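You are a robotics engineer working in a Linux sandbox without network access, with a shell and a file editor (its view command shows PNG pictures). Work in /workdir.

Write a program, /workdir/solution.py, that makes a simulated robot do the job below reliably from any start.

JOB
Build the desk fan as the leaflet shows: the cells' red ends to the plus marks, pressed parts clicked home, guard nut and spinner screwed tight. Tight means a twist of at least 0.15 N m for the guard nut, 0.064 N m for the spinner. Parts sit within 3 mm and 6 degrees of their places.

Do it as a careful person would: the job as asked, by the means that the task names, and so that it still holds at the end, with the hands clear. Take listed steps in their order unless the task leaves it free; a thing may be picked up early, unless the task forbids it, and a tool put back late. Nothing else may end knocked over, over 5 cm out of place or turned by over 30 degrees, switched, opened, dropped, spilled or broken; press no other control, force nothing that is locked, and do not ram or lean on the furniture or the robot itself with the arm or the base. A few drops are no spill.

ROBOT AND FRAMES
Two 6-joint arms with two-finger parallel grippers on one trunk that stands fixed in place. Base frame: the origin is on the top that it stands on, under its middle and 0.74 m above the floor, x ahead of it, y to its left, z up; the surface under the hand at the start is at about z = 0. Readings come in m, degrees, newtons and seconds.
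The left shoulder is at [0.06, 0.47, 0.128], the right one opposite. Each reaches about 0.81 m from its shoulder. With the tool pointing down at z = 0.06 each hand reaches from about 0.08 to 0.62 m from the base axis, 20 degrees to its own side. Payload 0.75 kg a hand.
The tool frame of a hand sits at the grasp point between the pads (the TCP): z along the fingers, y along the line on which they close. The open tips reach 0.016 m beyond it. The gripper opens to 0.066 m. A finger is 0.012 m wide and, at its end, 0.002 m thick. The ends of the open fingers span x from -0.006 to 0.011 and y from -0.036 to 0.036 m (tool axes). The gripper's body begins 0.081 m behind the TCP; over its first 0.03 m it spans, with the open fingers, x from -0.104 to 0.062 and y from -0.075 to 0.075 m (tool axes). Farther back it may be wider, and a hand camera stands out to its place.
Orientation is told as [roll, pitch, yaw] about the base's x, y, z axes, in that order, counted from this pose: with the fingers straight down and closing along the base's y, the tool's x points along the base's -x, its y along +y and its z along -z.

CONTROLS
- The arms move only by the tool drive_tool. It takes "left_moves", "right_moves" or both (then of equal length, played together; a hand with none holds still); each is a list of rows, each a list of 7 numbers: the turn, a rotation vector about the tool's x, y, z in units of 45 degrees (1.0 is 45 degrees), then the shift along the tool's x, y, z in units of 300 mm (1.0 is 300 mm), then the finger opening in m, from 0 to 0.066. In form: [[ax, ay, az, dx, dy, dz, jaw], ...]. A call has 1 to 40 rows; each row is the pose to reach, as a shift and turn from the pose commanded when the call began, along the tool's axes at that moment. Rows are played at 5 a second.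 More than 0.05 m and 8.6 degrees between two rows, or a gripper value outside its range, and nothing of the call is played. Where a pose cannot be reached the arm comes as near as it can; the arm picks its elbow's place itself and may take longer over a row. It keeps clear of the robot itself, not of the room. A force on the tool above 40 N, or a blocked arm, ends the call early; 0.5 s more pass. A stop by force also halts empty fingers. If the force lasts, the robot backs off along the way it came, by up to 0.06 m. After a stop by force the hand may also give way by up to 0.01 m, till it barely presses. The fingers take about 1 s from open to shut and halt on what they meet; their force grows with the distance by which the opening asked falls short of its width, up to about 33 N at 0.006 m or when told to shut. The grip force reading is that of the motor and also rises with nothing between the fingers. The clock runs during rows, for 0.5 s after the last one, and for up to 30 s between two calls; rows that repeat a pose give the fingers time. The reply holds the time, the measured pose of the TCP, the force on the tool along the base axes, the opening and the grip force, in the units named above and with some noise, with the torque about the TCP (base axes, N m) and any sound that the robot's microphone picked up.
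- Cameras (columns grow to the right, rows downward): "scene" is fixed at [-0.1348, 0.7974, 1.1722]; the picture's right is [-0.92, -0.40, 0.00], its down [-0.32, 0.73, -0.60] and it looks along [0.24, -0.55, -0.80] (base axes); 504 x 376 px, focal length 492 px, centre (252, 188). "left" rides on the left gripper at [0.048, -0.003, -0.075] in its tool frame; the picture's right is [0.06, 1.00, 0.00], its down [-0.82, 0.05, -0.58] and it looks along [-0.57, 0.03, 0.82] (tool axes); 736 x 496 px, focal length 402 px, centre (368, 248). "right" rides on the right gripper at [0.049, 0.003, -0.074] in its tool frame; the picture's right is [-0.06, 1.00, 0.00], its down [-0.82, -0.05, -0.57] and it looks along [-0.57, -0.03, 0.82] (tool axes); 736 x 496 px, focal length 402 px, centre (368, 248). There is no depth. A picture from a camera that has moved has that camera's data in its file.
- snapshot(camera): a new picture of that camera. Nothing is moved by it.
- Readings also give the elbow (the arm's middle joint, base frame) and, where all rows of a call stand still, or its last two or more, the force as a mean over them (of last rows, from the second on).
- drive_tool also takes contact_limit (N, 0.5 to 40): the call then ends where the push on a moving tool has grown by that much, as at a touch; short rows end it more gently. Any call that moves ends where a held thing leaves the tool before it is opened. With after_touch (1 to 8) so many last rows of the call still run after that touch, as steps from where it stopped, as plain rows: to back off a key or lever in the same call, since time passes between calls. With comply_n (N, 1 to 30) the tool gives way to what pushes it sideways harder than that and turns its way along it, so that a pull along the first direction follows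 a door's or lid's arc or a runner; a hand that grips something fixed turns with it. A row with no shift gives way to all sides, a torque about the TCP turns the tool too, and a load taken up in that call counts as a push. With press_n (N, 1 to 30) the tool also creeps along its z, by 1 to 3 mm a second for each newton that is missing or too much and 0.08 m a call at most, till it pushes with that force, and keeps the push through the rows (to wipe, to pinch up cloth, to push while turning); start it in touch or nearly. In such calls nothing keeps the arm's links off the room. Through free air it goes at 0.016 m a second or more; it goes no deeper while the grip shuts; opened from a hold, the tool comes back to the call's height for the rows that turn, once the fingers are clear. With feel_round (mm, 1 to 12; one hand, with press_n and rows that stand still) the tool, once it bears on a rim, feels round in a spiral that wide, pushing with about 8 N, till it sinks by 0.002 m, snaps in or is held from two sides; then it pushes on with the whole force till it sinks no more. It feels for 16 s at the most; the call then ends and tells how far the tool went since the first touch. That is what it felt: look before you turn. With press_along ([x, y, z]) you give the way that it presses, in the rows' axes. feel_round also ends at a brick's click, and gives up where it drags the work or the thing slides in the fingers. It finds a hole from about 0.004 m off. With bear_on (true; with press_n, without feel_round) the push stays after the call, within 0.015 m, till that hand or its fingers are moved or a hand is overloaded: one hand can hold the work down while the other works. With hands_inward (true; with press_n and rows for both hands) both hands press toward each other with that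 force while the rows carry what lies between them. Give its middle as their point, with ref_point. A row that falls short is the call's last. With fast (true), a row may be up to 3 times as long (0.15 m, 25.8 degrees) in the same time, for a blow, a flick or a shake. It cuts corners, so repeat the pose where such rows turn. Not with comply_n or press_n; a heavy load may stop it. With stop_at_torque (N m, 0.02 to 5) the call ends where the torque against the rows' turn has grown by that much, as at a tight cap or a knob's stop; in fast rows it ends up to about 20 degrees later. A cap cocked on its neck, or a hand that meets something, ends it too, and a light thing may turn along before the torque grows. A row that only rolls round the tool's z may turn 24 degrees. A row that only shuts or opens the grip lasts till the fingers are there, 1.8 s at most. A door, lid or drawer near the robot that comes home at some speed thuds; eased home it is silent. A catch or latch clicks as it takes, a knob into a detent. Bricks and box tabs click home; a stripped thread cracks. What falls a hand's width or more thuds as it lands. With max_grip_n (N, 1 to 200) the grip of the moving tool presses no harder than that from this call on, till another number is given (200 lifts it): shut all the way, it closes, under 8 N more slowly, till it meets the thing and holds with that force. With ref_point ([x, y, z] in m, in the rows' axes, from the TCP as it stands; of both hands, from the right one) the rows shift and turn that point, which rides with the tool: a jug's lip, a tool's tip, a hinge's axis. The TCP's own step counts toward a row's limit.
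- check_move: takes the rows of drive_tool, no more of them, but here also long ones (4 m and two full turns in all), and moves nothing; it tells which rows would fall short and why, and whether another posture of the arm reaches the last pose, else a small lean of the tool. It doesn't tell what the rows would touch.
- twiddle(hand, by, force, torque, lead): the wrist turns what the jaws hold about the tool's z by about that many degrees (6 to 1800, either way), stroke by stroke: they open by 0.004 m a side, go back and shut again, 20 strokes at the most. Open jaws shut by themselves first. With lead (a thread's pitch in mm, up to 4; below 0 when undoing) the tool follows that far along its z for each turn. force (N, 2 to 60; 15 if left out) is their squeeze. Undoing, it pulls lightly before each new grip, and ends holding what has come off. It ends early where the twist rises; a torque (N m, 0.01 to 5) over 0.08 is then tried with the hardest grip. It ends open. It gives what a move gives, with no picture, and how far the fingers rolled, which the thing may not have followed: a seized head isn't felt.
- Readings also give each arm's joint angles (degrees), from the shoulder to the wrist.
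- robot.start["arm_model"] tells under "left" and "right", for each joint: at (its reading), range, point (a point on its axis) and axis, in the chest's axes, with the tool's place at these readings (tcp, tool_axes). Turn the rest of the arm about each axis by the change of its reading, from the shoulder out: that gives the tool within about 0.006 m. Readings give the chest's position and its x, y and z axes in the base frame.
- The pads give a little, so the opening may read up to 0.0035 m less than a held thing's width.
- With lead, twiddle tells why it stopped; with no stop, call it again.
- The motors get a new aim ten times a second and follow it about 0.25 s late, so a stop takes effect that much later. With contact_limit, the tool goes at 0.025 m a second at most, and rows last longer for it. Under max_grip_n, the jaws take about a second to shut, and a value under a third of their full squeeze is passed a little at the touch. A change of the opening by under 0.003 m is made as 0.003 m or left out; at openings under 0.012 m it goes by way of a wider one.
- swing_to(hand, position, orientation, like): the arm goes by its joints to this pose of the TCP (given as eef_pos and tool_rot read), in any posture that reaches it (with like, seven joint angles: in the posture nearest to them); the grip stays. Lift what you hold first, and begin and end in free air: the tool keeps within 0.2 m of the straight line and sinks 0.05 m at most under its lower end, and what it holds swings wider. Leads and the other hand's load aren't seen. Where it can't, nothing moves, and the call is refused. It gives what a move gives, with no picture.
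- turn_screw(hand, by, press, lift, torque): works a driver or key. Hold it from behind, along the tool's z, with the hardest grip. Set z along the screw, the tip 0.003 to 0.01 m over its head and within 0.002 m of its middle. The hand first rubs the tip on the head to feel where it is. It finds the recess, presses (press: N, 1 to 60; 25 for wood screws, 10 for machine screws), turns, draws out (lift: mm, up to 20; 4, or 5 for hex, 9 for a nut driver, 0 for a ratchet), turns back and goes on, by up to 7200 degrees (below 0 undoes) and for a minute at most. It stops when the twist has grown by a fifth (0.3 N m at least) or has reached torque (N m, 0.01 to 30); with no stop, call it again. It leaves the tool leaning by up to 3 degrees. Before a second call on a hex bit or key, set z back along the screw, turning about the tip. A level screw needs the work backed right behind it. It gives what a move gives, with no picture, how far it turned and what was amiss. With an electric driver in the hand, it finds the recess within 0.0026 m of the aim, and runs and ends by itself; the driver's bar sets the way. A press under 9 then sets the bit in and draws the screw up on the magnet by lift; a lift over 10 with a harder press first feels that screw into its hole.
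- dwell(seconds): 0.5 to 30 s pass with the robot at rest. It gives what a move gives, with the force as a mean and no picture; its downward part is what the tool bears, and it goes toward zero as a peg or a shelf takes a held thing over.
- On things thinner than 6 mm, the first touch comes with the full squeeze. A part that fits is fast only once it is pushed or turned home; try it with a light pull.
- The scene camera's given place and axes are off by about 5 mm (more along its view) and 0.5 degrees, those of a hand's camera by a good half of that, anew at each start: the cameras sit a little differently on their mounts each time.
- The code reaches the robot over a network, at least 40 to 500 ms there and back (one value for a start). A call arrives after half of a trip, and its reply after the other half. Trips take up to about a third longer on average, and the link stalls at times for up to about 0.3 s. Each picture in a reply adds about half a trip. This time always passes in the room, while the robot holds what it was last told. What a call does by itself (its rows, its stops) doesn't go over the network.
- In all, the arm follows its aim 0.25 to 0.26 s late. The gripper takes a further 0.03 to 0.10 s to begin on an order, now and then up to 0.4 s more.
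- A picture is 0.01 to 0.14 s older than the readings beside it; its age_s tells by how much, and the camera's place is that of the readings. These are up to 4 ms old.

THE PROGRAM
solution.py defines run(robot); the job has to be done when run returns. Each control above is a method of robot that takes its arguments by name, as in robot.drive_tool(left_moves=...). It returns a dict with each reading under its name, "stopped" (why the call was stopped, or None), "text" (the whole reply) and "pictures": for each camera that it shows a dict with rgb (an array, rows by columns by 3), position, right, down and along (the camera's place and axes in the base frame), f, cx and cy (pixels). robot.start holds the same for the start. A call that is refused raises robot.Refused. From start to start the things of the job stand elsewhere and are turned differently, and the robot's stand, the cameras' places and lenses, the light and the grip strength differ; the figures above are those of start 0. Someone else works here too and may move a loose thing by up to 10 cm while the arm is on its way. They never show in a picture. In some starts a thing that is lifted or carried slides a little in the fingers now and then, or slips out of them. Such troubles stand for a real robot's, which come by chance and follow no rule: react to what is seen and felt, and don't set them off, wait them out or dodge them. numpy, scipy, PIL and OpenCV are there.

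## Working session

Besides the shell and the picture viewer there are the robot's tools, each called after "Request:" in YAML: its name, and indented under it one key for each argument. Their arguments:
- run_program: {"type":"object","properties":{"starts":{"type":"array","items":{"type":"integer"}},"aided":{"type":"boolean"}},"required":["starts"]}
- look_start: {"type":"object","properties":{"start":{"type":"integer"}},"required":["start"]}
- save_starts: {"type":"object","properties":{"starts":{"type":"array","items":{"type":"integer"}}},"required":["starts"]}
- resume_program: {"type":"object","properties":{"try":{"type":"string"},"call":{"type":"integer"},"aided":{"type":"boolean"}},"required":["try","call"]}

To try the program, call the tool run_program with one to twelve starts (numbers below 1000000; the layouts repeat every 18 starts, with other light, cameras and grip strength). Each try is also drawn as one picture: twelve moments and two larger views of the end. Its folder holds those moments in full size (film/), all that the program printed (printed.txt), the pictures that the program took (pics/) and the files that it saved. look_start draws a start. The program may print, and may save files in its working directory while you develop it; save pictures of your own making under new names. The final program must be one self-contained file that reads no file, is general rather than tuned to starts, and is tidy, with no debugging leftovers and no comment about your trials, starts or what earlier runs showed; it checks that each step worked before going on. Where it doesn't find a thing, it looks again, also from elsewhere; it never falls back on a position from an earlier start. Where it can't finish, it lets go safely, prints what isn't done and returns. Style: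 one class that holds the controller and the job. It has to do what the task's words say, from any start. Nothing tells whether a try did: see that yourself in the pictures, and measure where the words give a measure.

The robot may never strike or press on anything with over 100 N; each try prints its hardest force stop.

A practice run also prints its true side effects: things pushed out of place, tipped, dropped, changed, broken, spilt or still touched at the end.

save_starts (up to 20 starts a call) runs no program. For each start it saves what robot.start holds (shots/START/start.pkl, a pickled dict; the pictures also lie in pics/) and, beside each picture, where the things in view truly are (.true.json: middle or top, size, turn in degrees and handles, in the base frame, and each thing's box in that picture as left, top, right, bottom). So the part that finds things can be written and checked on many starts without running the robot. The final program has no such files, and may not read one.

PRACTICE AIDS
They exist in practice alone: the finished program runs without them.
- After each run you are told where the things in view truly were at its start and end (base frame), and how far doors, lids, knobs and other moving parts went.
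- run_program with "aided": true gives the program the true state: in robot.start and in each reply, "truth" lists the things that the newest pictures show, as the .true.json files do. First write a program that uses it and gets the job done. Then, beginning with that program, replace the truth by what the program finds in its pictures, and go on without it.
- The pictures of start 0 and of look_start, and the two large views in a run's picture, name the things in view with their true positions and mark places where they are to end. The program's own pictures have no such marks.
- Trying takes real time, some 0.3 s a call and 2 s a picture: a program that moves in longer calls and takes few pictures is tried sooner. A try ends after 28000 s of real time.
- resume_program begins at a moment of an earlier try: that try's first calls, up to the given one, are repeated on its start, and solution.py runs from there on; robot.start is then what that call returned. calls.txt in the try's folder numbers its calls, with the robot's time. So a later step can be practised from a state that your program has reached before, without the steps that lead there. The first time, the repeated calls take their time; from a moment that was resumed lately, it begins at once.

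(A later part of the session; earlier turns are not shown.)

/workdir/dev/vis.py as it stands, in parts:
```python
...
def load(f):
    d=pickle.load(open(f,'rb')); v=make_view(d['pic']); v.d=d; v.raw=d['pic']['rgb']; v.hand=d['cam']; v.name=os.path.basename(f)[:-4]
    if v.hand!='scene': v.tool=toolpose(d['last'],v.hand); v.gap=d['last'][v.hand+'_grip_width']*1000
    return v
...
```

```bash
cd /workdir && cat runs/008_start2/dev.txt | cut -c1-240 | head -110; echo; sed -n 30,110p runs/009_start2/dev.txt | cut -c1-240
```

```text
[44 t97 r57] left [-0.71 -0.06  0.34  1.49 -0.88 -3.52  1.09  0.16  1.84  0.14 -0.15  0.04] 2.58
[44 t97 r57] right [-1.1  -0.18  0.05  2.36  1.07 -0.48  0.15  3.56  2.61  0.08 -0.2   0.21] 2.58
[44 t97 r57] foot [ 0.76  0.97  0.77 -0.06  0.03 -0.24]
[44 t97 r57] back guard [ 0.45  0.19 -0.51  0.02 -0.02 -0.3 ]
[44 t97 r57] front guard [-0.12 -1.6  -0.15  0.03 -0.04 -0.14]
[44 t97 r57] checkpoint survey
[46 t107 r61] pick far foot share 0.99 outline 1.00 n 500 [-0.07  0.15 -0.  ]
[48 t109 r62] pick near foot share 0.97 outline 0.95 n 500 [ 0.08 -0.2  -0.04]
[56 t118 r67] gap 24.1 32.6 miss [ 1.15 -0.09  3.07  0.07  0.03 -0.21] moved [-0.1   0.26 -0.    0.    0.   -0.  ]
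[58 t120 r69] held 0.92 397 [ 0.11  0.   -0.35  0.19  0.05  0.02] gap 24.1 [0.0, -1.6, -14.4]
[69 t135 r79] set foot share 0.97 outline 0.97 n 500 [-0.12 -0.39 -0.02]
[69 t135 r79] checkpoint foot
[69 t135 r79] --- cell left 38.2
[72 t144 r83] pick far cell share 0.78 outline 0.85 n 228 [0.27 0.99 0.16]
[74 t146 r84] pick near cell share 0.78 outline 0.84 n 228 [ 0.55  0.13 -0.05]
[79 t152 r87] gap 16.4 33.2 miss [ 0.04  0.18  0.96 -0.26  0.27  0.21] moved [ 0.  -0.   0.2  0.   0.   0. ]
[81 t154 r89] held 0.85 182 [-0.38 -0.01  1.53  0.05  1.47 -0.02] gap 16.4 [5.5, -1.2, -6.5]
[83 t161 r94]   held 0.79 183 [ 0.47 -0.03 -2.02  0.14  0.91  0.02]
[83 t161 r94]   fan foot 0.92/350 [ 0.03 -0.01  0.    0.    0.    0.1 ]
[90 t170 r101]   held 0.78 183 [ 0.13 -0.05 -0.37  0.05 -0.16  0.05]
[90 t170 r101]   fan foot 0.92/350 [ 0.21  0.44  0.    0.    0.   -0.01]
[95 t175 r105] lined up off [-0.71 -0.47 11.9 ] [0.14 0.29 0.06] F [-5.9  0.5 -2.7] gap 16.4
[96 t176 r105] in 8 off [ 0.88 -0.61  8.22] [ 0.01 -0.2  -0.05] F [ 3.2 -1.3  5. ] gap 16.4
[97 t177 r106] in 5 off [ 0.3  -0.65  6.21] [-0.08 -0.16  0.04] F [ 1.1 -1.8  7.1] gap 16.4
[98 t178 r107] in 2 off [ 0.15 -0.61  5.11] [-0.13 -0.25  0.04] F [-1.3 -1.6 10.7] gap 16.4
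[99 t180 r108] push 5 off [-0.08 -0.57  4.63] [ 0.   -0.2  -0.06] F [-0.6  0.7  7.6] gap 16.4
[100 t181 r109] push 10 off [-1.13 -0.23  1.71] [-0.01  0.24  0.02] F [ 6.4 -0.2  8.8] gap 16.4
   #101 drive_tool {'heard': 'snap'}
[101 t183 r110] push 15 off [-1.06 -0.17 -0.18] [-0.06  0.15  0.02] F [ 9.5 -1.  19.6] gap 16.4
[102 t184 r111] push 20 off [-1.09 -0.19 -1.28] [-0.15 -0.03  0.01] F [ 4.6  0.4 23.9] gap 16.4
[103 t186 r112] push 25 off [-1.1  -0.32 -2.68] [-0.19 -0.12  0.11] F [10.3 -0.2 26. ] gap 16.4
[104 t188 r114] push 29 off [-1.1  -0.61 -3.66] [-0.11 -0.16  0.1 ] F [10.2  0.2 27.4] gap 16.4
[109 t192 r118]   after foot 0.91/350 cell 0.82/229 rel [ 0.55 -0.43 -1.25  0.04  0.16 -0.29]
[110 t192 r119] checkpoint cell1
[110 t192 r119] --- cell left 38.2
[113 t203 r124] pick far cell share 0.84 outline 0.93 n 226 [-0.61 -0.02 -0.28]
[115 t205 r125] pick near cell share 0.79 outline 0.87 n 226 [ 0.04 -0.06 -0.05]
[120 t212 r128] gap 16.4 32.7 miss [-0.1  -0.3   0.28 -0.04  0.13 -0.07] moved [ 0.13  0.38  1.1   0.11 -0.09  0.11]
[122 t214 r130] held 0.78 179 [-0.43  0.02  1.26  0.93  0.33 -0.08] gap 16.4 [0.5, -1.9, -10.4]
[124 t218 r134]   held 0.63 180 [-0.31 -0.12 -2.45 -0.12 -0.58 -0.08]
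[124 t218 r134]   fan foot 0.92/350 cell 0.60/155 [-0.56 -0.1   0.    0.    0.   -0.17]
[131 t227 r141]   held 0.63 181 [-0.47 -0.08 -0.85 -0.08  0.51 -0.02]
[131 t227 r141]   fan foot 0.97/350 cell 0.45/143 [0.15 0.08 0.   0.   0.   0.19]
[134 t230 r143] lined up off [ 0.15 -0.   11.85] [-0.12 -0.08 -0.16] F [-8.1  0.4  2.4] gap 16.4
[135 t231 r144] in 8 off [0.28 0.1  9.17] [ 0.19 -0.34 -0.18] F [-2.9  1.3  4.5] gap 16.4
[136 t232 r145] in 5 off [0.32 0.41 7.28] [ 0.27 -0.16  0.11] F [0.8 0.6 7.4] gap 16.4
[137 t233 r146] in 2 off [-0.02  0.52  5.48] [ 0.22 -0.25  0.11] F [2.3 0.7 9. ] gap 16.4
[138 t234 r147] push 5 off [-0.15  0.62  4.48] [ 0.17 -0.12  0.2 ] F [-7.7  0.5  5.5] gap 16.4
[139 t236 r148] push 10 off [-0.51  1.02  1.69] [0.34 0.02 0.09] F [-3.1  0.8  9.2] gap 16.4
   #140 drive_tool {'heard': 'snap'}
[140 t238 r150] push 15 off [-0.42  0.6  -1.11] [0.28 0.15 0.09] F [ 8.4 -0.  17.9] gap 16.4
[141 t239 r151] push 20 off [-0.55  0.62 -2.09] [ 0.42 -0.02  0.08] F [ 5.7  0.6 21.7] gap 16.4
[142 t241 r153] push 25 off [-0.54  0.81 -3.39] [ 0.38 -0.11  0.07] F [ 8.6 -0.6 25.7] gap 16.4
[143 t242 r154] push 29 off [-0.72  0.47 -5.18] [ 0.42 -0.24 -0.04] F [ 3.7 -0.4 23.8] gap 16.4
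[148 t247 r158]   after foot 0.95/350 cell 0.71/163 cell 0.77/226 rel [-0.26 -0.62 -1.08  0.14 -0.08  0.05]
[149 t247 r159] checkpoint cell2
[149 t247 r159] --- lid left 66.0
[152 t254 r162] pick far lid share 1.00 outline 1.00 n 208 [-0.33  0.67 -0.79]
[154 t257 r164] pick near lid share 1.00 outline 1.00 n 214 [0.51 0.36 0.01]
[162 t266 r168] gap 58.1 32.9 miss [-1.04 -0.26  0.78  0.13 -0.13  0.19] moved [-0.07  0.8   0.1  -0.3  -0.02  0.  ]
[164 t268 r170] held 1.0 176 [-0.18  0.03  2.25  0.1  -0.18  0.06] gap 58.1 [1.1, -1.2, -9.6]
[166 t271 r174]   held 0.97 176 [ 0.24  0.03 -2.26 -0.07 -0.1  -0.03]
[166 t271 r174]   fan foot 0.79/219 cell 0.00/0 cell 0.00/0 [ 0.12  0.    0.    0.    0.   -0.03]
[174 t280 r183]   held 0.99 177 [ 0.16  0.11 -0.35 -0.14 -0.52 -0.19]
[174 t280 r183]   fan foot 0.86/170 cell 0.00/0 cell 0.00/0 [ 0.15 -0.25  0.    0.    0.   -0.15]
[176 t282 r184] lined up off [0.05 0.21 9.44] [ 0.18  0.01 -0.11] F [-10.2   0.1   2. ] gap 58.1
[177 t283 r185] in 5 off [-0.15  0.06  4.65] [ 0.08  0.27 -0.13] F [ 2.3 -0.4  5.7] gap 58.1
[178 t284 r186] in 2 off [-0.1   0.19  1.66] [ 0.07  0.5  -0.14] F [-0.3 -0.3  6.5] gap 58.1
   #179 drive_tool {'heard': 'snap'}
[179 t286 r188] push 5 off [-0.54  0.18 -0.03] [ 0.07  0.27 -0.14] F [ 9.8 -0.4 14.4] gap 58.1
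[180 t288 r189] push 10 off [-0.54  0.18 -0.13] [ 0.07  0.27 -0.14] F [ 8.6  0.2 20.6] gap 58.1
[181 t289 r191] push 15 off [-0.5   0.15 -0.13] [ 0.02  0.18 -0.14] F [ 9.6 -0.1 23.1] gap 58.1
[182 t291 r193] push 20 off [-0.47  0.19 -0.13] [ 0.11  0.14 -0.15] F [ 5.6 -0.8 26.2] gap 58.1
[183 t292 r195] push 25 off [-0.22  0.24 -0.63] [ 0.2   0.1  -0.15] F [13.2  0.4 33.3] gap 58.1
[184 t294 r196] push 29 off [-0.25  0.39 -1.92] [ 0.2  -0.13 -0.05] F [ 5.9 -1.4 29.9] gap 58.1
[189 t299 r201]   after foot 0.97/350 cell 0.00/0 cell 0.00/0 lid 0.88/209 rel [ 0.2   0.01 -0.61  0.02  0.   -0.21]
[190 t299 r202] checkpoint lid1
[190 t299 r202] --- knob left 42.0
[193 t308 r207] pick far knob share 0.52 outline 0.71 n 161 [ 0.16  0.19 -9.77]
[195 t310 r209] pick near knob share 0.55 outline 0.72 n 181 [  0.27  -0.06 -11.55]
[203 t318 r214] gap 20.6 32.8 miss [ 0.26 -0.14 -0.36  0.05  0.01 -0.1 ] moved [ 0.76  1.02 -0.01 -0.3   0.08  0.  ]
[205 t320 r217] held 0.49 113 [-0.9  -0.02  1.64 -0.07  1.87  0.  ] gap 20.6 [0.2, 0.3, -8.3]
[207 t325 r221]   held 0.69 112 [-0.7   0.45 -1.32 -0.22  0.05  0.01]
[207 t325 r221]   fan foot 0.96/338 cell 0.00/0 cell 0.00/0 lid 0.80/5 [-0.23  0.17  0.    0.    0.    0.09]
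[214 t334 r228]   held 0.73 113 [-0.18  0.09 -0.46 -0.4  -0.25  0.01]
[214 t334 r228]   fan foot 0.95/317 cell 0.00/0 cell 0.00/0 lid 1.00/7 [ 0.18  0.21  0.    0.    0.   -0.05]
[216 t336 r230] lined up off [-0.06 -0.04 11.06] [ 0.03  0.01 -0.11] F [18.2 -0.  -2.2] gap 20.6
[217 t337 r231] in 8 off [-1.03  0.88  9.04] [-0.26  0.14 -0.11] F [ 2.1 -0.7  4.8] gap 20.6
[218 t338 r232] in 5 off [0.14 0.68 7.66] [-0.08 -0.08 -0.12] F [1.9 0.3 7.1] gap 20.6
[219 t339 r233] in 2 off [0.11 0.15 3.66] [-0.09 -0.08 -0.24] F [4.6 0.4 5.6] gap 20.6
[220 t340 r234] push 5 off [0.16 0.18 2.67] [-0.   -0.19 -0.24] F [ 5.5 -0.7 11.9] gap 20.6
[221 t342 r235] push 10 off [0.15 0.13 2.56] [-0.1  -0.18 -0.04] F [ 2.5 -0.6 14. ] gap 20.6
   #222 drive_tool {'heard': 'snap'}
[222 t344 r237] push 15 off [0.39 0.27 1.47] [-0.1  -0.18 -0.15] F [11.9  0.1 19.5] gap 20.6
[223 t345 r238] push 20 off [0.09 0.34 0.57] [-0.1  -0.18 -0.05] F [15.   0.3 25.7] gap 20.6
[224 t347 r239] push 25 off [-0.36  0.17 -0.92] [-0.01 -0.19 -0.06] F [15.2  0.5 26.5] gap 21.0
[225 t348 r241] push 29 off [-1.21  0.45 -3.32] [0.01 0.01 0.04] F [11.1 -0.4 28.6] gap 21.0
[230 t353 r246]   after foot 0.98/350 cell 0.00/0 cell 0.00/0 lid 0.92/13 knob 0.77/181 rel [-0.24  0.17 -0.59 -0.01 -0.12  0.  ]
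[231 t353 r247] checkpoint knob1

[101 t187 r144] push 15 off [-0.23 -0.01  3.07] [ 0.1  -0.26 -0.12] F [ 1.3 -0.3 17.8] gap 20.6
[102 t189 r145] push 20 off [-0.21 -0.02  2.98] [ 0.28 -0.34 -0.12] F [ 7.2 -0.  24.2] gap 20.6
   #103 drive_tool {'heard': 'snap'}
[103 t190 r146] push 25 off [ 0.02 -0.26  1.68] [ 0.19 -0.31 -0.02] F [18.  -0.9 28.7] gap 20.6
[108 t195 r151]   after foot 0.94/350 yoke 0.88/346 rel [-0.03  0.07  1.97  0.05  0.19  0.08]
[109 t195 r152]   truth foot [0.216, 0.045, 0.017] -180.0 [('yoke', [-1.0, 33.0, 50.0], 0.0)]
[109 t195 r152] checkpoint yoke1
[109 t195 r152] --- pod right 66.0
[112 t204 r158] pick far pod share 0.74 outline 0.89 n 500 [-2.96  0.31 -0.9 ]
[114 t206 r160] pick near pod share 0.79 outline 0.81 n 500 [ 0.35 -0.16  0.09]
[123 t218 r171] gap 50.8 33.1 miss [0.52 0.05 0.67 0.18 0.16 0.08] moved [-0.21  0.52 -0.02 -0.1   0.1   0.09]
[125 t220 r174] held 0.78 500 [ 0.3   0.05 -2.45  0.25 -0.48  0.02] gap 50.8 [0.8, 0.1, -11.3]
[127 t225 r180]   held 0.76 500 [ 0.04 -0.08  2.45 -0.25 -0.45 -0.05]
[127 t225 r180]   fan foot 1.00/350 yoke 0.91/22 [-0.26  0.13  0.    0.    0.   -0.03]
[137 t237 r192]   held 0.74 500 [-0.01 -0.02  0.06 -0.04 -0.02  0.  ]
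[137 t237 r192]   fan foot 1.00/348 yoke 1.00/25 [-0.33 -0.24  0.    0.    0.   -0.07]
[142 t244 r198] lined up off [-0.26  0.44 17.22] [0.14 0.08 0.03] F [3.4 0.3 4.1] gap 50.8
[143 t245 r199] in 13 off [-0.47 -0.32 12.65] [-0.12 -0.1  -0.01] F [7.8 0.  5.3] gap 50.8
[144 t246 r200] in 10 off [ 0.3   0.1  11.57] [ 0.03 -0.27 -0.02] F [5.2 1.1 5.3] gap 50.8
[145 t247 r200] in 7 off [ 0.06 -0.1   9.27] [ 0.03 -0.26 -0.14] F [4.8 0.8 5. ] gap 50.8
[146 t248 r201] in 4 off [0.2  0.34 6.47] [ 0.06 -0.36 -0.06] F [5.  0.3 5.1] gap 50.8
[147 t249 r202] in 1 off [ 0.15 -0.29  3.65] [-0.1  -0.2  -0.07] F [ 3.6 -0.5  6.5] gap 50.8
[148 t250 r203] push 5 off [ 0.05 -0.32  3.55] [-0.1  -0.2  -0.07] F [3.3 0.6 8.4] gap 50.8
[149 t252 r205] push 10 off [ 0.01 -0.31  3.43] [-0.17 -0.33  0.02] F [-3.4  0.   9.1] gap 50.8
[150 t253 r206] push 15 off [ 0.01 -0.31  3.33] [-0.17 -0.33  0.02] F [19.5  0.6 22.3] gap 50.8
   #151 drive_tool {'heard': 'snap'}
[151 t255 r208] push 20 off [ 0.01 -0.69  2.29] [-0.36 -0.38  0.01] F [ 8.3 -0.1 21. ] gap 50.8
[156 t260 r214]   after foot 1.00/350 yoke 0.80/49 pod 0.73/350 rel [ 0.03  0.14  2.12 -0.04 -0.14 -0.02]
[157 t260 r215]   truth foot [0.216, 0.045, 0.017] -180.0 [('yoke', [-1.0, 33.0, 50.0], 0.0), ('pod', [-1.0, 33.0, 92.0], -180.0)]
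[157 t260 r215] checkpoint pod1
[157 t260 r215] --- back guard left 23.2
[160 t268 r220] pick far back guard share 0.92 outline 0.92 n 500 [ 0.04 -0.1  -0.14]
[162 t270 r222] pick near back guard share 0.94 outline 0.93 n 500 [ 0.05 -0.12  0.04]
[171 t281 r229] gap 2.1 32.6 miss [-0.78  0.88  0.33  0.03 -0.06  0.09] moved [-0.1  0.4 -0.1 -0.  -0.  -0.1]
[173 t283 r231] held 0.9 336 [-0.27  0.01  0.36  0.04 -0.12  0.85] gap 2.1 [1.5, -2.1, -8.2]
[175 t289 r238]   held 0.87 337 [ 1.3   0.02 -0.52 -0.05 -0.18 -0.77]
[175 t289 r238]   fan foot 0.93/288 yoke 0.69/203 pod 0.68/350 [-0.37  0.22  0.    0.    0.   -0.13]
[181 t297 r248]   held 0.84 336 [-0.    0.01 -0.05  0.03  0.02 -0.06]
[181 t297 r248]   fan foot 0.93/305 yoke 0.72/187 pod 0.73/350 [ 0.26 -0.05  0.    0.    0.    0.34]
[185 t302 r254] lined up off [-0.05 -0.35 16.15] [ 0.04  0.05 -0.36] F [-12.5  -1.5  -2. ] gap 2.1
[186 t303 r256] in 13 off [-0.17  0.69 13.4 ] [ 0.22 -0.04 -0.17] F [ 1.3 -1.   4.7] gap 2.1
[187 t304 r257] in 10 off [-0.19  0.49 10.14] [-0.06  0.08  0.02] F [ 1.  -0.8  6.1] gap 2.1
[188 t305 r258] in 7 off [-0.76  0.54  6.96] [ 0.07  0.13 -0.  ] F [0.2 0.6 4.5] gap 2.1
[189 t306 r260] in 4 off [-0.38 -0.34  4.2 ] [ 0.11 -0.   -0.02] F [1.7 1.4 5.3] gap 2.1
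[190 t307 r262] in 1 off [-0.54 -0.25  2.06] [-0.21  0.02  0.28] F [ 2.1 -0.7  7.9] gap 2.1
[191 t309 r265] push 3 off [-1.22  0.13  0.35] [-0.17  0.11  0.37] F [ 5.7  0.3 11.3] gap 2.1
[192 t311 r268] push 6 off [-1.45  0.05  0.03] [-0.16  0.13 -0.13] F [ 1.1  0.3 11. ] gap 2.4
[197 t316 r274]   after foot 0.93/349 back guard 0.87/350 yoke 0.70/210 pod 0.77/319 rel [ 0.66 -0.1   2.14  0.15  0.    0.22]
[198 t316 r275]   truth foot [0.216, 0.045, 0.017] -180.0 [('back guard', [0.0, 33.0, 114.0], 0.0), ('yoke', [-1.0, 33.0, 50.0], 0.0), ('pod', [-1.0, 33.0, 92.0], -180.0)]
[198 t316 r275] checkpoint backguard1
```

```bash
cd /workdir/dev && OMP_NUM_THREADS=1 python lay.py && ls ../start0/pics
```

```text
0 18 axis [398.  79.] yaw -88.0 dist L,R 517.0 645.0
1 17 axis [398.  82.] yaw -87.0 dist L,R 515.0 647.0
2 16 axis [213.  38.] yaw 66.0 dist L,R 458.0 531.0
3 17 axis [215.  50.] yaw 125.0 dist L,R 448.0 543.0
4 16 axis [296.  77.] yaw 83.0 dist L,R 459.0 596.0
5 16 axis [147. 104.] yaw 6.0 dist L,R 376.0 580.0
6 16 axis [340.  21.] yaw -97.0 dist L,R 529.0 565.0
7 18 axis [306.  86.] yaw 80.0 dist L,R 456.0 608.0
8 16 axis [375. 109.] yaw -4.0 dist L,R 479.0 659.0
9 16 axis [398.  21.] yaw -98.0 dist L,R 561.0 596.0
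10 16 axis [467.  88.] yaw -80.0 dist L,R 559.0 691.0
11 16 axis [417.  11.] yaw -90.0 dist L,R 581.0 599.0
12 16 axis [425.  69.] yaw -88.0 dist L,R 542.0 651.0
13 17 axis [436.  23.] yaw -98.0 dist L,R 584.0 620.0
14 16 axis [307.  86.] yaw -83.0 dist L,R 456.0 608.0
15 16 axis [328. -20.] yaw -174.0 dist L,R 559.0 524.0
16 16 axis [477.   0.] yaw -93.0 dist L,R 628.0 628.0
17 16 axis [367. 103.] yaw -4.0 dist L,R 479.0 650.0
000_left.json
000_left.png
000_right.json
000_right.png
000_scene.json
000_scene.png
```

View /workdir/dev/m1.png

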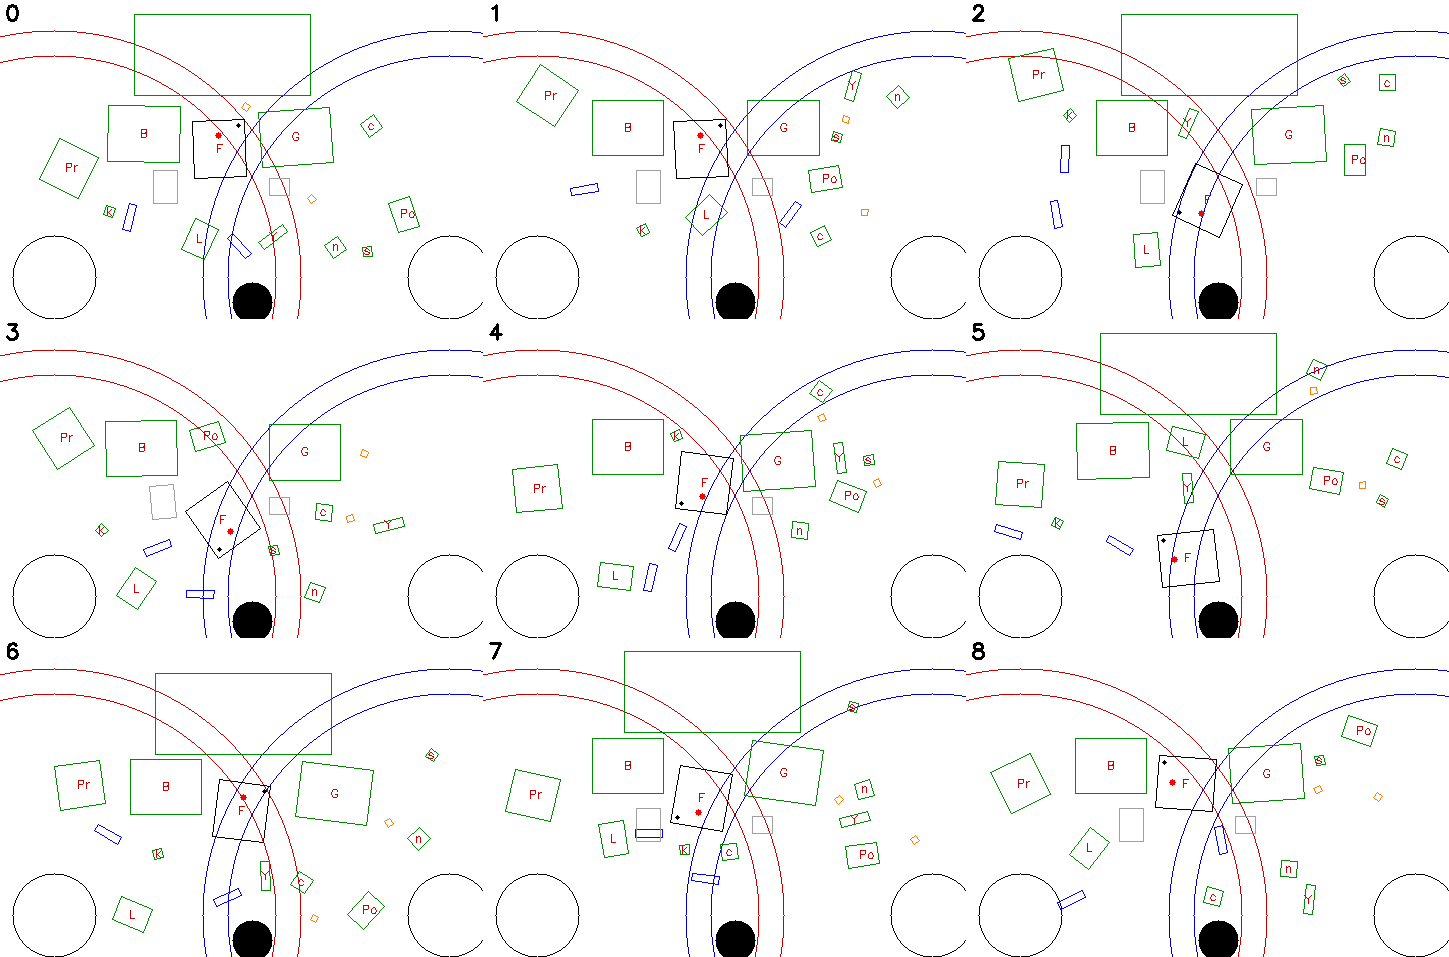

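View /workdir/dev/m2.png

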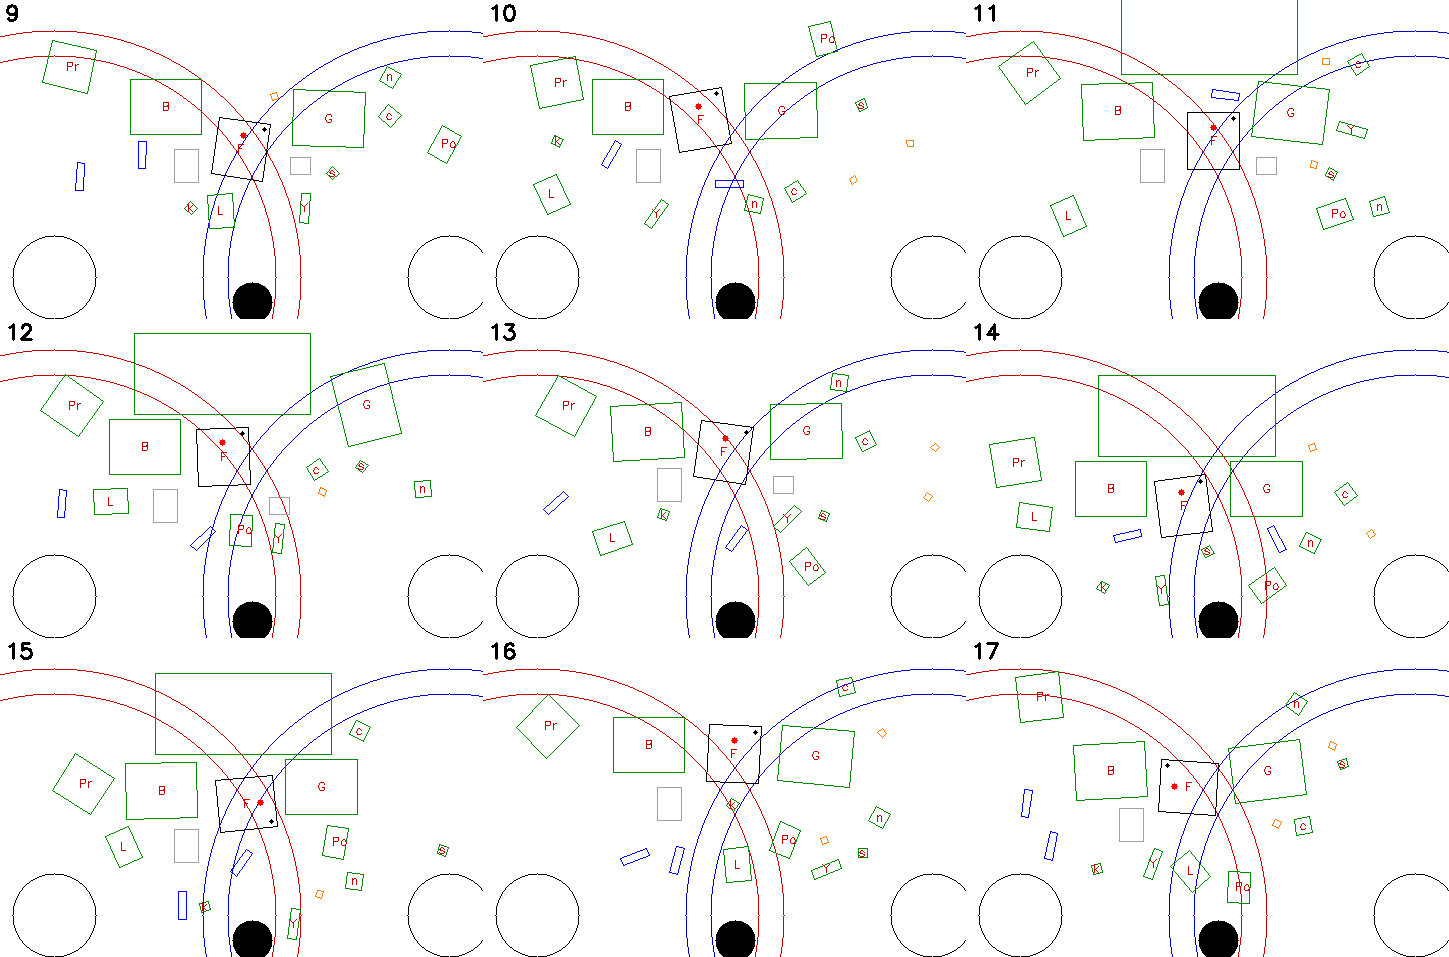

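```bash
cd /workdir && ls runs/019_start2 | head -30; for r in 013 019; do f=$(ls runs/${r}_start2/*.py 2>/dev/null | head -1); echo "== $f"; [ -n "$f" ] && sed -n '/^def run/,$p' $f | cut -c1-220; done; cut -c1-200 runs/019_start2/dev.txt | sed -n '1,12p;60,100p'
```

```text
078_r_spinner.pkl
079_r_spinner.pkl
080_r_spinner.pkl
081_r_spinner.pkl
082_r_spinner.pkl
083_r_spinner.pkl
084_r_spinner.pkl
085_r_spinner.pkl
086_r_spinner.pkl
087_r_spinner.pkl
calls.txt
cp_stroke0.pkl
cp_stroke1.pkl
cp_stroke2.pkl
cp_stroke3.pkl
cp_stroke4.pkl
cp_stroke5.pkl
cp_stroke6.pkl
cp_stroke7.pkl
cp_tight.pkl
dev.txt
film
film.png
log.pkl
pics
printed.txt
solution.py
== runs/013_start2/solution.py
def run(robot):
    s = E(robot, '011_start2/cp_nut_on')
    try:
        arm = s.arms[1]; part = arm.part; goal = upright(part.parent.pose, 94.6)
        def at(h, roll):
            t = raised(goal, h + 5) @ DOWN @ shift(z=-TIP_Z)
            return t @ rot_z(roll - solve(arm.name, t)[5])
        s.push(arm, s.tool(arm), 0, 3); s.set_jaw(arm, 44); s.wrist(arm, goal, 'open'); h = 7.9
        for k in range(8):
            s.roll(arm, -140 - s.read_joints(arm)[5], step=22, fast=True); s.wrist(arm, goal, 'back')
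            s.sink(arm, at(h, -140)); s.wrist(arm, goal, 'centred')
            s.set_jaw(arm, 0, max_grip_n=6); s.play(arm, [arm.aim] * 3); s.wrist(arm, goal, 'shut')
            if k < 6:
                s.roll(arm, 280, 280 / 360 * 1.5, step=22, rest=2, fast=True); s.wrist(arm, goal, 'turn'); h -= 280 / 360 * 1.5
            else:
                s.checkpoint('stroke%d' % k)
                for j in range(8):
                    s.roll(arm, 35, 35 / 360 * 1.5, step=8, rest=2); s.wrist(arm, goal, 'turn')
                h = 0
            s.set_jaw(arm, 44); s.look(arm); s.truths()
        s.checkpoint('seated')
    finally: s.finish()
== runs/019_start2/solution.py
def run(robot):
    s = E(robot, '018_start2/cp_spinner_on')
    try:
        arm = s.arms[1]; part = arm.part; goal = shift(*carry(s.tool(arm) @ arm.grip, (0, 0, 0))[:2], 126)
        def at(h, roll):
            t = raised(goal, h + 6) @ DOWN @ shift(z=-TIP_Z)
            return t @ rot_z(roll - solve(arm.name, t)[5])
        s.wrist(arm, goal, 'start'); h = 7
        s.roll(arm, 140 - s.read_joints(arm)[5], 12); s.wrist(arm, goal, 'turn'); s.look(arm); s.truths()
        for k in range(8):
            s.push(arm, s.tool(arm), 0, 2); s.set_jaw(arm, 29)
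            s.follow(arm, [s.joints(arm)], free=False)
            s.roll(arm, -140 - s.read_joints(arm)[5]); s.wrist(arm, goal, 'back')
            s.sink(arm, at(h, -140)); s.wrist(arm, goal, 'centred')
            s.set_jaw(arm, 0); s.push(arm, s.tool(arm), 6, 2); s.wrist(arm, goal, 'shut'); s.checkpoint('stroke%d' % k)
            ok = s.roll(arm, 280, 8, stop_at_torque=0.04); s.wrist(arm, goal, 'turn'); s.look(arm); s.truths()
            if not ok:
                s.take_command(arm); s.push(arm, s.tool(arm), 6, 2)
                for j in range(5): s.roll(arm, 2); s.wrist(arm, goal, 'snug')
                s.look(arm); s.truths()
                if s.reply['right_moment'][2] > .12: break
            h = s.tool(arm)[2, 3] - at(0, 0)[2, 3]
        s.checkpoint('tight')
    finally: s.finish()
[1 t638 r1] start tool [ 0.1   0.14 12.78] e [-0.02  0.21 -0.13  0.03  0.53 -0.14] roll -2.3 M 0.0 F [-3.8 -0.8  5.3] gap 20.6 32.9
[2 t642 r5] turn tool [-0.86 -0.22 12.51] e [ 0.01  0.02  0.13  0.04 -0.    0.22] roll 139.6 M 0.07 F [-10.5  -0.1   1.9] gap 20.6 32.9
[3 t642 r6]   truth foot [0.236, 0.037, 0.017] 145.0 [('back guard', [-0.2, 31.6, 114.0], 0.0), ('propeller', [-2.9, 28.5, 119.0], 151.0), ('yoke', [-0.7, 32.4, 50.0], 0.0), ('pod', [-0.7, 32.4, 92.0]
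[7 t649 r10] back tool [-1.96 -0.02  9.16] e [-0.02 -1.61 -0.23  0.09  0.04 -0.44] roll -139.5 M -0.07 F [ 5.7 -0.8  0. ] gap 28.7 0.2
[12 t655 r12] centred tool [ 0.35  0.24 12.54] e [-0.01 -1.66 -0.06  0.02  0.14  0.01] roll -139.5 M 0.04 F [ 8.2 -0.7  1. ] gap 28.7 0.1
[14 t658 r15] shut tool [-0.08 -0.34 12.52] e [0.07 0.23 0.5  0.05 0.1  0.08] roll -139.6 M 0.04 F [-4.5  0.1  8.5] gap 21.0 32.8
[14 t658 r15] checkpoint stroke0
[15 t673 r31] turn tool [-0.4   0.6  11.72] e [-0.05  0.27  0.28  0.08  0.24  0.21] roll 140.3 M 0.04 F [ 8.1 -0.7 14. ] gap 21.0 33.7
[16 t673 r32]   truth foot [0.236, 0.037, 0.017] 145.0 [('back guard', [0.1, 33.0, 114.0], 0.0), ('propeller', [-3.4, 29.3, 119.0], 151.0), ('yoke', [-0.7, 32.4, 50.0], 0.0), ('pod', [-0.7, 32.4, 92.0
[20 t681 r36] back tool [-1.14  1.23 10.83] e [-0.03 -1.58 -0.28 -0.07  0.01 -0.43] roll -139.6 M -0.05 F [5.8 0.4 1.3] gap 29.0 0.0
[21 t682 r37] centred tool [-0.35  0.2  10.82] e [-0.13 -1.68 -0.01 -0.   -0.47  0.14] roll -139.7 M -0.07 F [3.5 0.7 0.2] gap 29.0 0.0
[23 t685 r39] shut tool [ 0.03  0.1  10.72] e [-0.    0.06  0.77  0.11 -0.11  0.08] roll -139.6 M 0.0 F [12.3 -0.4 17.7] gap 20.6 33.2
```

```bash
cd /workdir && grep -v "truth foot\|checkpoint" runs/019_start2/dev.txt | cut -c1-170 | grep "turn\|snug\|#" ; grep -v "checkpoint" runs/018_start2/dev.txt | cut -c1-330 | sed -n '1,40p'; python - <<'E'
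import pickle
L=pickle.load(open('/workdir/runs/019_start2/log.pkl','rb'))
print(L[-7][3]['text'])
E
```

```text
[2 t642 r5] turn tool [-0.86 -0.22 12.51] e [ 0.01  0.02  0.13  0.04 -0.    0.22] roll 139.6 M 0.07 F [-10.5  -0.1   1.9] gap 20.6 32.9
[15 t673 r31] turn tool [-0.4   0.6  11.72] e [-0.05  0.27  0.28  0.08  0.24  0.21] roll 140.3 M 0.04 F [ 8.1 -0.7 14. ] gap 21.0 33.7
[24 t700 r56] turn tool [-0.44  0.3  10.13] e [0.01 0.16 0.48 0.02 0.05 0.44] roll 140.0 M 0.05 F [10.2  0.2 15.1] gap 20.6 32.7
[35 t728 r81] turn tool [-0.03  0.73  8.68] e [-0.14  0.35  0.37  0.03  0.3   0.25] roll 140.0 M 0.05 F [-0.4  0.1  8.8] gap 20.6 33.4
[48 t758 r107] turn tool [-0.32  0.76  7.38] e [-0.15  0.37  0.19  0.05  0.47  0.31] roll 140.2 M 0.05 F [-4.7 -0.1  5.2] gap 20.6 33.2
[65 t793 r136] turn tool [-0.31  0.68  5.65] e [-0.11  0.11  0.15  0.14  0.29  0.29] roll 140.3 M 0.01 F [12.8  0.2 15. ] gap 20.6 33.3
[82 t829 r169] turn tool [0.03 0.84 6.52] e [-0.19  0.31  0.29 -0.    0.12  0.14] roll 139.8 M 0.1 F [-3.6  0.4  7.7] gap 21.0 32.8
[96 t862 r197] turn tool [-0.73  0.53  5.19] e [-0.16  0.41  0.27 -0.03  0.25  0.4 ] roll 140.1 M 0.05 F [-7.4  0.5  5.3] gap 20.6 33.2
   #107 drive_tool {'stopped': 'stopped in row 6 (right hand): the torque grew by the amount asked; the commanded pose is now the measured one', 'stopped in row 6 (right 
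[107 t878 r210] turn tool [-0.46 -0.9   5.76] e [0. 0. 0. 0. 0. 0.] roll -96.5 M -0.14 F [3.  0.8 2.9] gap 20.6 33.0
[111 t882 r215] snug tool [-0.56 -0.95  5.7 ] e [0.   0.5  0.3  0.   0.05 0.53] roll -95.5 M 0.17 F [-7.1 -0.1  8. ] gap 20.6 33.3
[112 t884 r217] snug tool [-0.49 -0.84  5.59] e [-0.02  0.51  0.27  0.03  0.11  0.61] roll -93.6 M 0.12 F [14.9  1.1 19.2] gap 20.6 33.0
[113 t885 r218] snug tool [-0.62 -0.92  5.58] e [-0.08  0.46  0.34  0.17 -0.    0.35] roll -91.3 M 0.08 F [ 0.  -0.1 15. ] gap 20.6 33.0
[114 t886 r220] snug tool [-0.61 -0.89  5.58] e [-0.05  0.49  0.31  0.11  0.04  0.48] roll -89.4 M 0.13 F [-12.2  -0.5   6.4] gap 20.6 33.1
[115 t888 r221] snug tool [-0.6  -0.87  5.49] e [-0.03  0.51  0.25  0.05  0.1   0.61] roll -87.6 M 0.15 F [ 8.7  1.1 18.7] gap 20.6 33.1
   #2 drive_tool {'stopped': 'stopped in row 15 (right hand): the torque grew by the amount asked; the commanded pose is now the measured one', 'stopped in row 15 (right hand)': 'the torque grew by the amount asked; the commanded pose is now the measured one'}
[2 t522 r6] stop tool [0.63 0.07 4.35] e [0. 0. 0. 0. 0. 0.] roll 129.4 M -0.22 F [-0.4  0.8  2.9] gap 35.7 32.8
[3 t523 r7] taken tool [0.52 0.07 4.37] e [ 0.03 -0.03  0.06 -0.07 -0.09  0.24] roll 129.2 M -0.02 F [-2.7 -0.1  7.7] gap 35.7 33.1
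[4 t523 r8]   truth foot [0.237, 0.037, 0.017] 145.0 [('back guard', [0.7, 32.2, 114.0], 0.0), ('yoke', [0.1, 33.0, 50.0], 0.0), ('pod', [0.1, 33.0, 92.0], -180.0), ('nut', [0.1, 33.0, 101.0], 53.0)]
[8 t528 r12]   after foot 0.40/234 back guard 0.82/350 yoke 0.36/161 pod 0.55/282 nut 0.89/266 rel [ -0.38   0.02   0.35  -0.21   0.09 119.69]
[8 t528 r12]   truth foot [0.237, 0.037, 0.017] 145.0 [('back guard', [0.7, 32.2, 114.0], 0.0), ('yoke', [0.1, 33.0, 50.0], 0.0), ('pod', [0.1, 33.0, 92.0], -180.0), ('nut', [0.1, 33.0, 101.0], 53.0)]
[8 t528 r12] --- propeller left 48.0
[11 t539 r18] pick far propeller share 0.95 outline 0.95 n 500 [-1.92 -4.35 -0.1 ]
[13 t542 r20] pick near propeller share 0.93 outline 0.92 n 472 [-0.07 -0.04 -0.1 ]
[22 t552 r26] gap 26.9 32.7 miss [-0.23  0.84 -3.22 -0.23 -0.08 -0.13] moved [ 0.22 -0.01  0.89 -0.09 -0.11 -0.29]
[24 t554 r28] held 0.87 383 [-0.23 -0.03 -0.77  0.43  0.1   0.62] gap 26.9 [-0.1, -0.1, -8.5]
[27 t565 r36]   held 0.85 383 [-0.29 -0.08  0.72  0.25  0.25 -0.59]
[27 t565 r36]   fan foot 0.07/350 back guard 0.22/350 yoke 0.25/24 pod 0.13/196 nut 0.32/167 [ 0.13  0.47  0.    0.    0.   -2.52]
[31 t569 r40]   held 0.85 383 [ 0.01 -0.04 -0.06  0.02 -0.01 -0.03]
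[31 t569 r40]   fan foot 0.05/350 back guard 0.28/350 yoke 0.32/25 pod 0.12/176 nut 0.32/151 [-0.22 -0.07  0.    0.    0.   -3.94]
[35 t574 r43] lined up off [-0.    0.34 31.25] [-0.01 -0.03  0.26] F [20.3  1.4  4.6] gap 26.9
[36 t575 r44] in 28 off [-0.53  0.3  28.47] [0.19 0.08 0.04] F [2.5 0.9 3.7] gap 26.9
[37 t576 r45] in 25 off [-0.18  0.21 26.19] [ 0.21 -0.06  0.03] F [ 3.6 -0.3  5.6] gap 26.9
[38 t577 r46] in 22 off [ 0.01  0.14 23.99] [ 0.21 -0.06  0.02] F [ 2.4 -0.4  4.9] gap 26.9
[39 t578 r47] in 19 off [ 0.49  0.16 20.99] [ 0.16 -0.14  0.  ] F [ 1.6 -0.8  5.4] gap 26.9
[40 t579 r48] in 16 off [ 0.45  0.06 18.89] [ 0.16 -0.14 -0.01] F [ 2.3 -1.   5.2] gap 26.9
[41 t580 r49] in 13 off [-0.18  0.02 14.07] [ 0.13 -0.   -0.03] F [4.9 0.  5.9] gap 26.9
[42 t581 r50] in 10 off [-0.27 -0.07 12.77] [ 0.07 -0.08 -0.04] F [2.7 0.1 4.8] gap 26.9
[43 t582 r51] in 7 off [ 0.21  0.34 10.19] [ 0.15 -0.14 -0.05] F [1.5 0.4 4.8] gap 26.9
[44 t583 r52] in 4 off [0.45 0.46 6.99] [ 0.15 -0.14 -0.07] F [ 2.2 -0.7  5.4] gap 26.9
[45 t584 r53] in 1 off [-0.03  0.3   3.79] [ 0.15 -0.14 -0.18] F [ 3.2 -0.9  5. ] gap 26.9
[46 t586 r55] push 3 off [-0.23  0.1   1.78] [ 0.07 -0.08 -0.19] F [-3.4  0.1  1.8] gap 26.9
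[47 t587 r56] push 8 off [-0.23  0.1   1.68] [ 0.07 -0.08 -0.19] F [-0.9  0.1 10. ] gap 26.9
[48 t589 r58] push 14 off [-0.36  0.04  1.58] [ 0.07 -0.08 -0.19] F [13.5 -0.6 22. ] gap 26.9
[52 t594 r62]   after foot 0.13/350 back guard 0.69/350 propeller 0.95/350 yoke 0.12/51 pod 0.19/215 nut 0.27/110 rel [ 0.43  0.56  1.44 -0.16 -0.09 -0.09]
[52 t594 r62]   truth foot [0.237, 0.037, 0.017] 145.0 [('back guard', [0.7, 32.2, 114.0], 0.0), ('propeller', [-2.1, 29.1, 119.0], 150.0), ('yoke', [0.1, 33.0, 50.0], 0.0), ('pod', [0.1, 33.0, 92.0], -180.0), ('nut', [0.1, 33.0, 101.0], 53.0)]
[52 t594 r62] --- spinner right 42.0
[55 t604 r68] pick far spinner share 0.79 outline 1.00 n 151 [0.76 1.8  2.3 ]
[57 t606 r70] pick near spinner share 0.85 outline 1.00 n 185 [-0.15 -0.31  5.33]
[66 t617 r75] gap 20.6 33.0 miss [ 0.25 -0.19 -0.78 -0.05  0.12 -0.02] moved [-0.53  0.16 -0.08  0.1  -0.1   0.  ]
[68 t619 r77] held 0.95 109 [ 0.41 -0.08 -0.4   0.23 -0.14  0.12] gap 20.6 [-1.4, -1.4, -7.8]
[70 t625 r83]   held 0.86 109 [-0.05  0.35  0.35 -0.24  0.14 -0.09]
[70 t625 r83]   fan foot 0.11/216 back guard 0.61/350 propeller 0.83/315 yoke 0.46/136 pod 0.16/271 nut 0.24/110 [ 0.47 -0.07  0.    0.    0.   -0.07]
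[73 t628 r85]   held 0.87 108 [-0.01  0.07  0.16 -0.03  0.05 -0.01]
[73 t628 r86]   fan foot 0.14/241 back guard 0.61/350 propeller 0.80/311 yoke 0.41/152 pod 0.15/235 nut 0.20/106 [-0.48 -0.11  0.    0.    0.    0.18]
clock: 879.4
left_eef_pos: [0.2755, 0.4366, 0.2062]
left_tool_rot: [-1.6, -1.3, -2.5]
left_ft_force: [0.4, 0.2, 0.3]
left_moment: [-0.03, 0.01, 0.01]
left_grip_width: 0.0409
left_finger_force: 0.1
left_joint angles: [7.4, -27.7, 0.0, 120.6, 1.5, 85.6, 4.7]
left_elbow: [-0.0259, 0.4809, 0.4209]
right_eef_pos: [0.2172, 0.0152, 0.1466]
right_tool_rot: [-0.7, 2.5, 169.8]
right_ft_force: [-1.6, -1.4, 7.7]
right_moment: [0.1, 0.05, -0.02]
right_grip_width: 0.0206
right_finger_force: 32.8
right_joint angles: [73.0, 31.3, 0.0, 60.2, -2.4, 87.6, -96.8]
right_elbow: [0.1211, -0.2732, 0.3541]
chest position: [-0.0001, -0.0, 0.1281]
chest axes: [[1.0, 0.0, 0.0001], [0.0, 1.0, 0.0], [-0.0001, 0.0, 1.0]]
```

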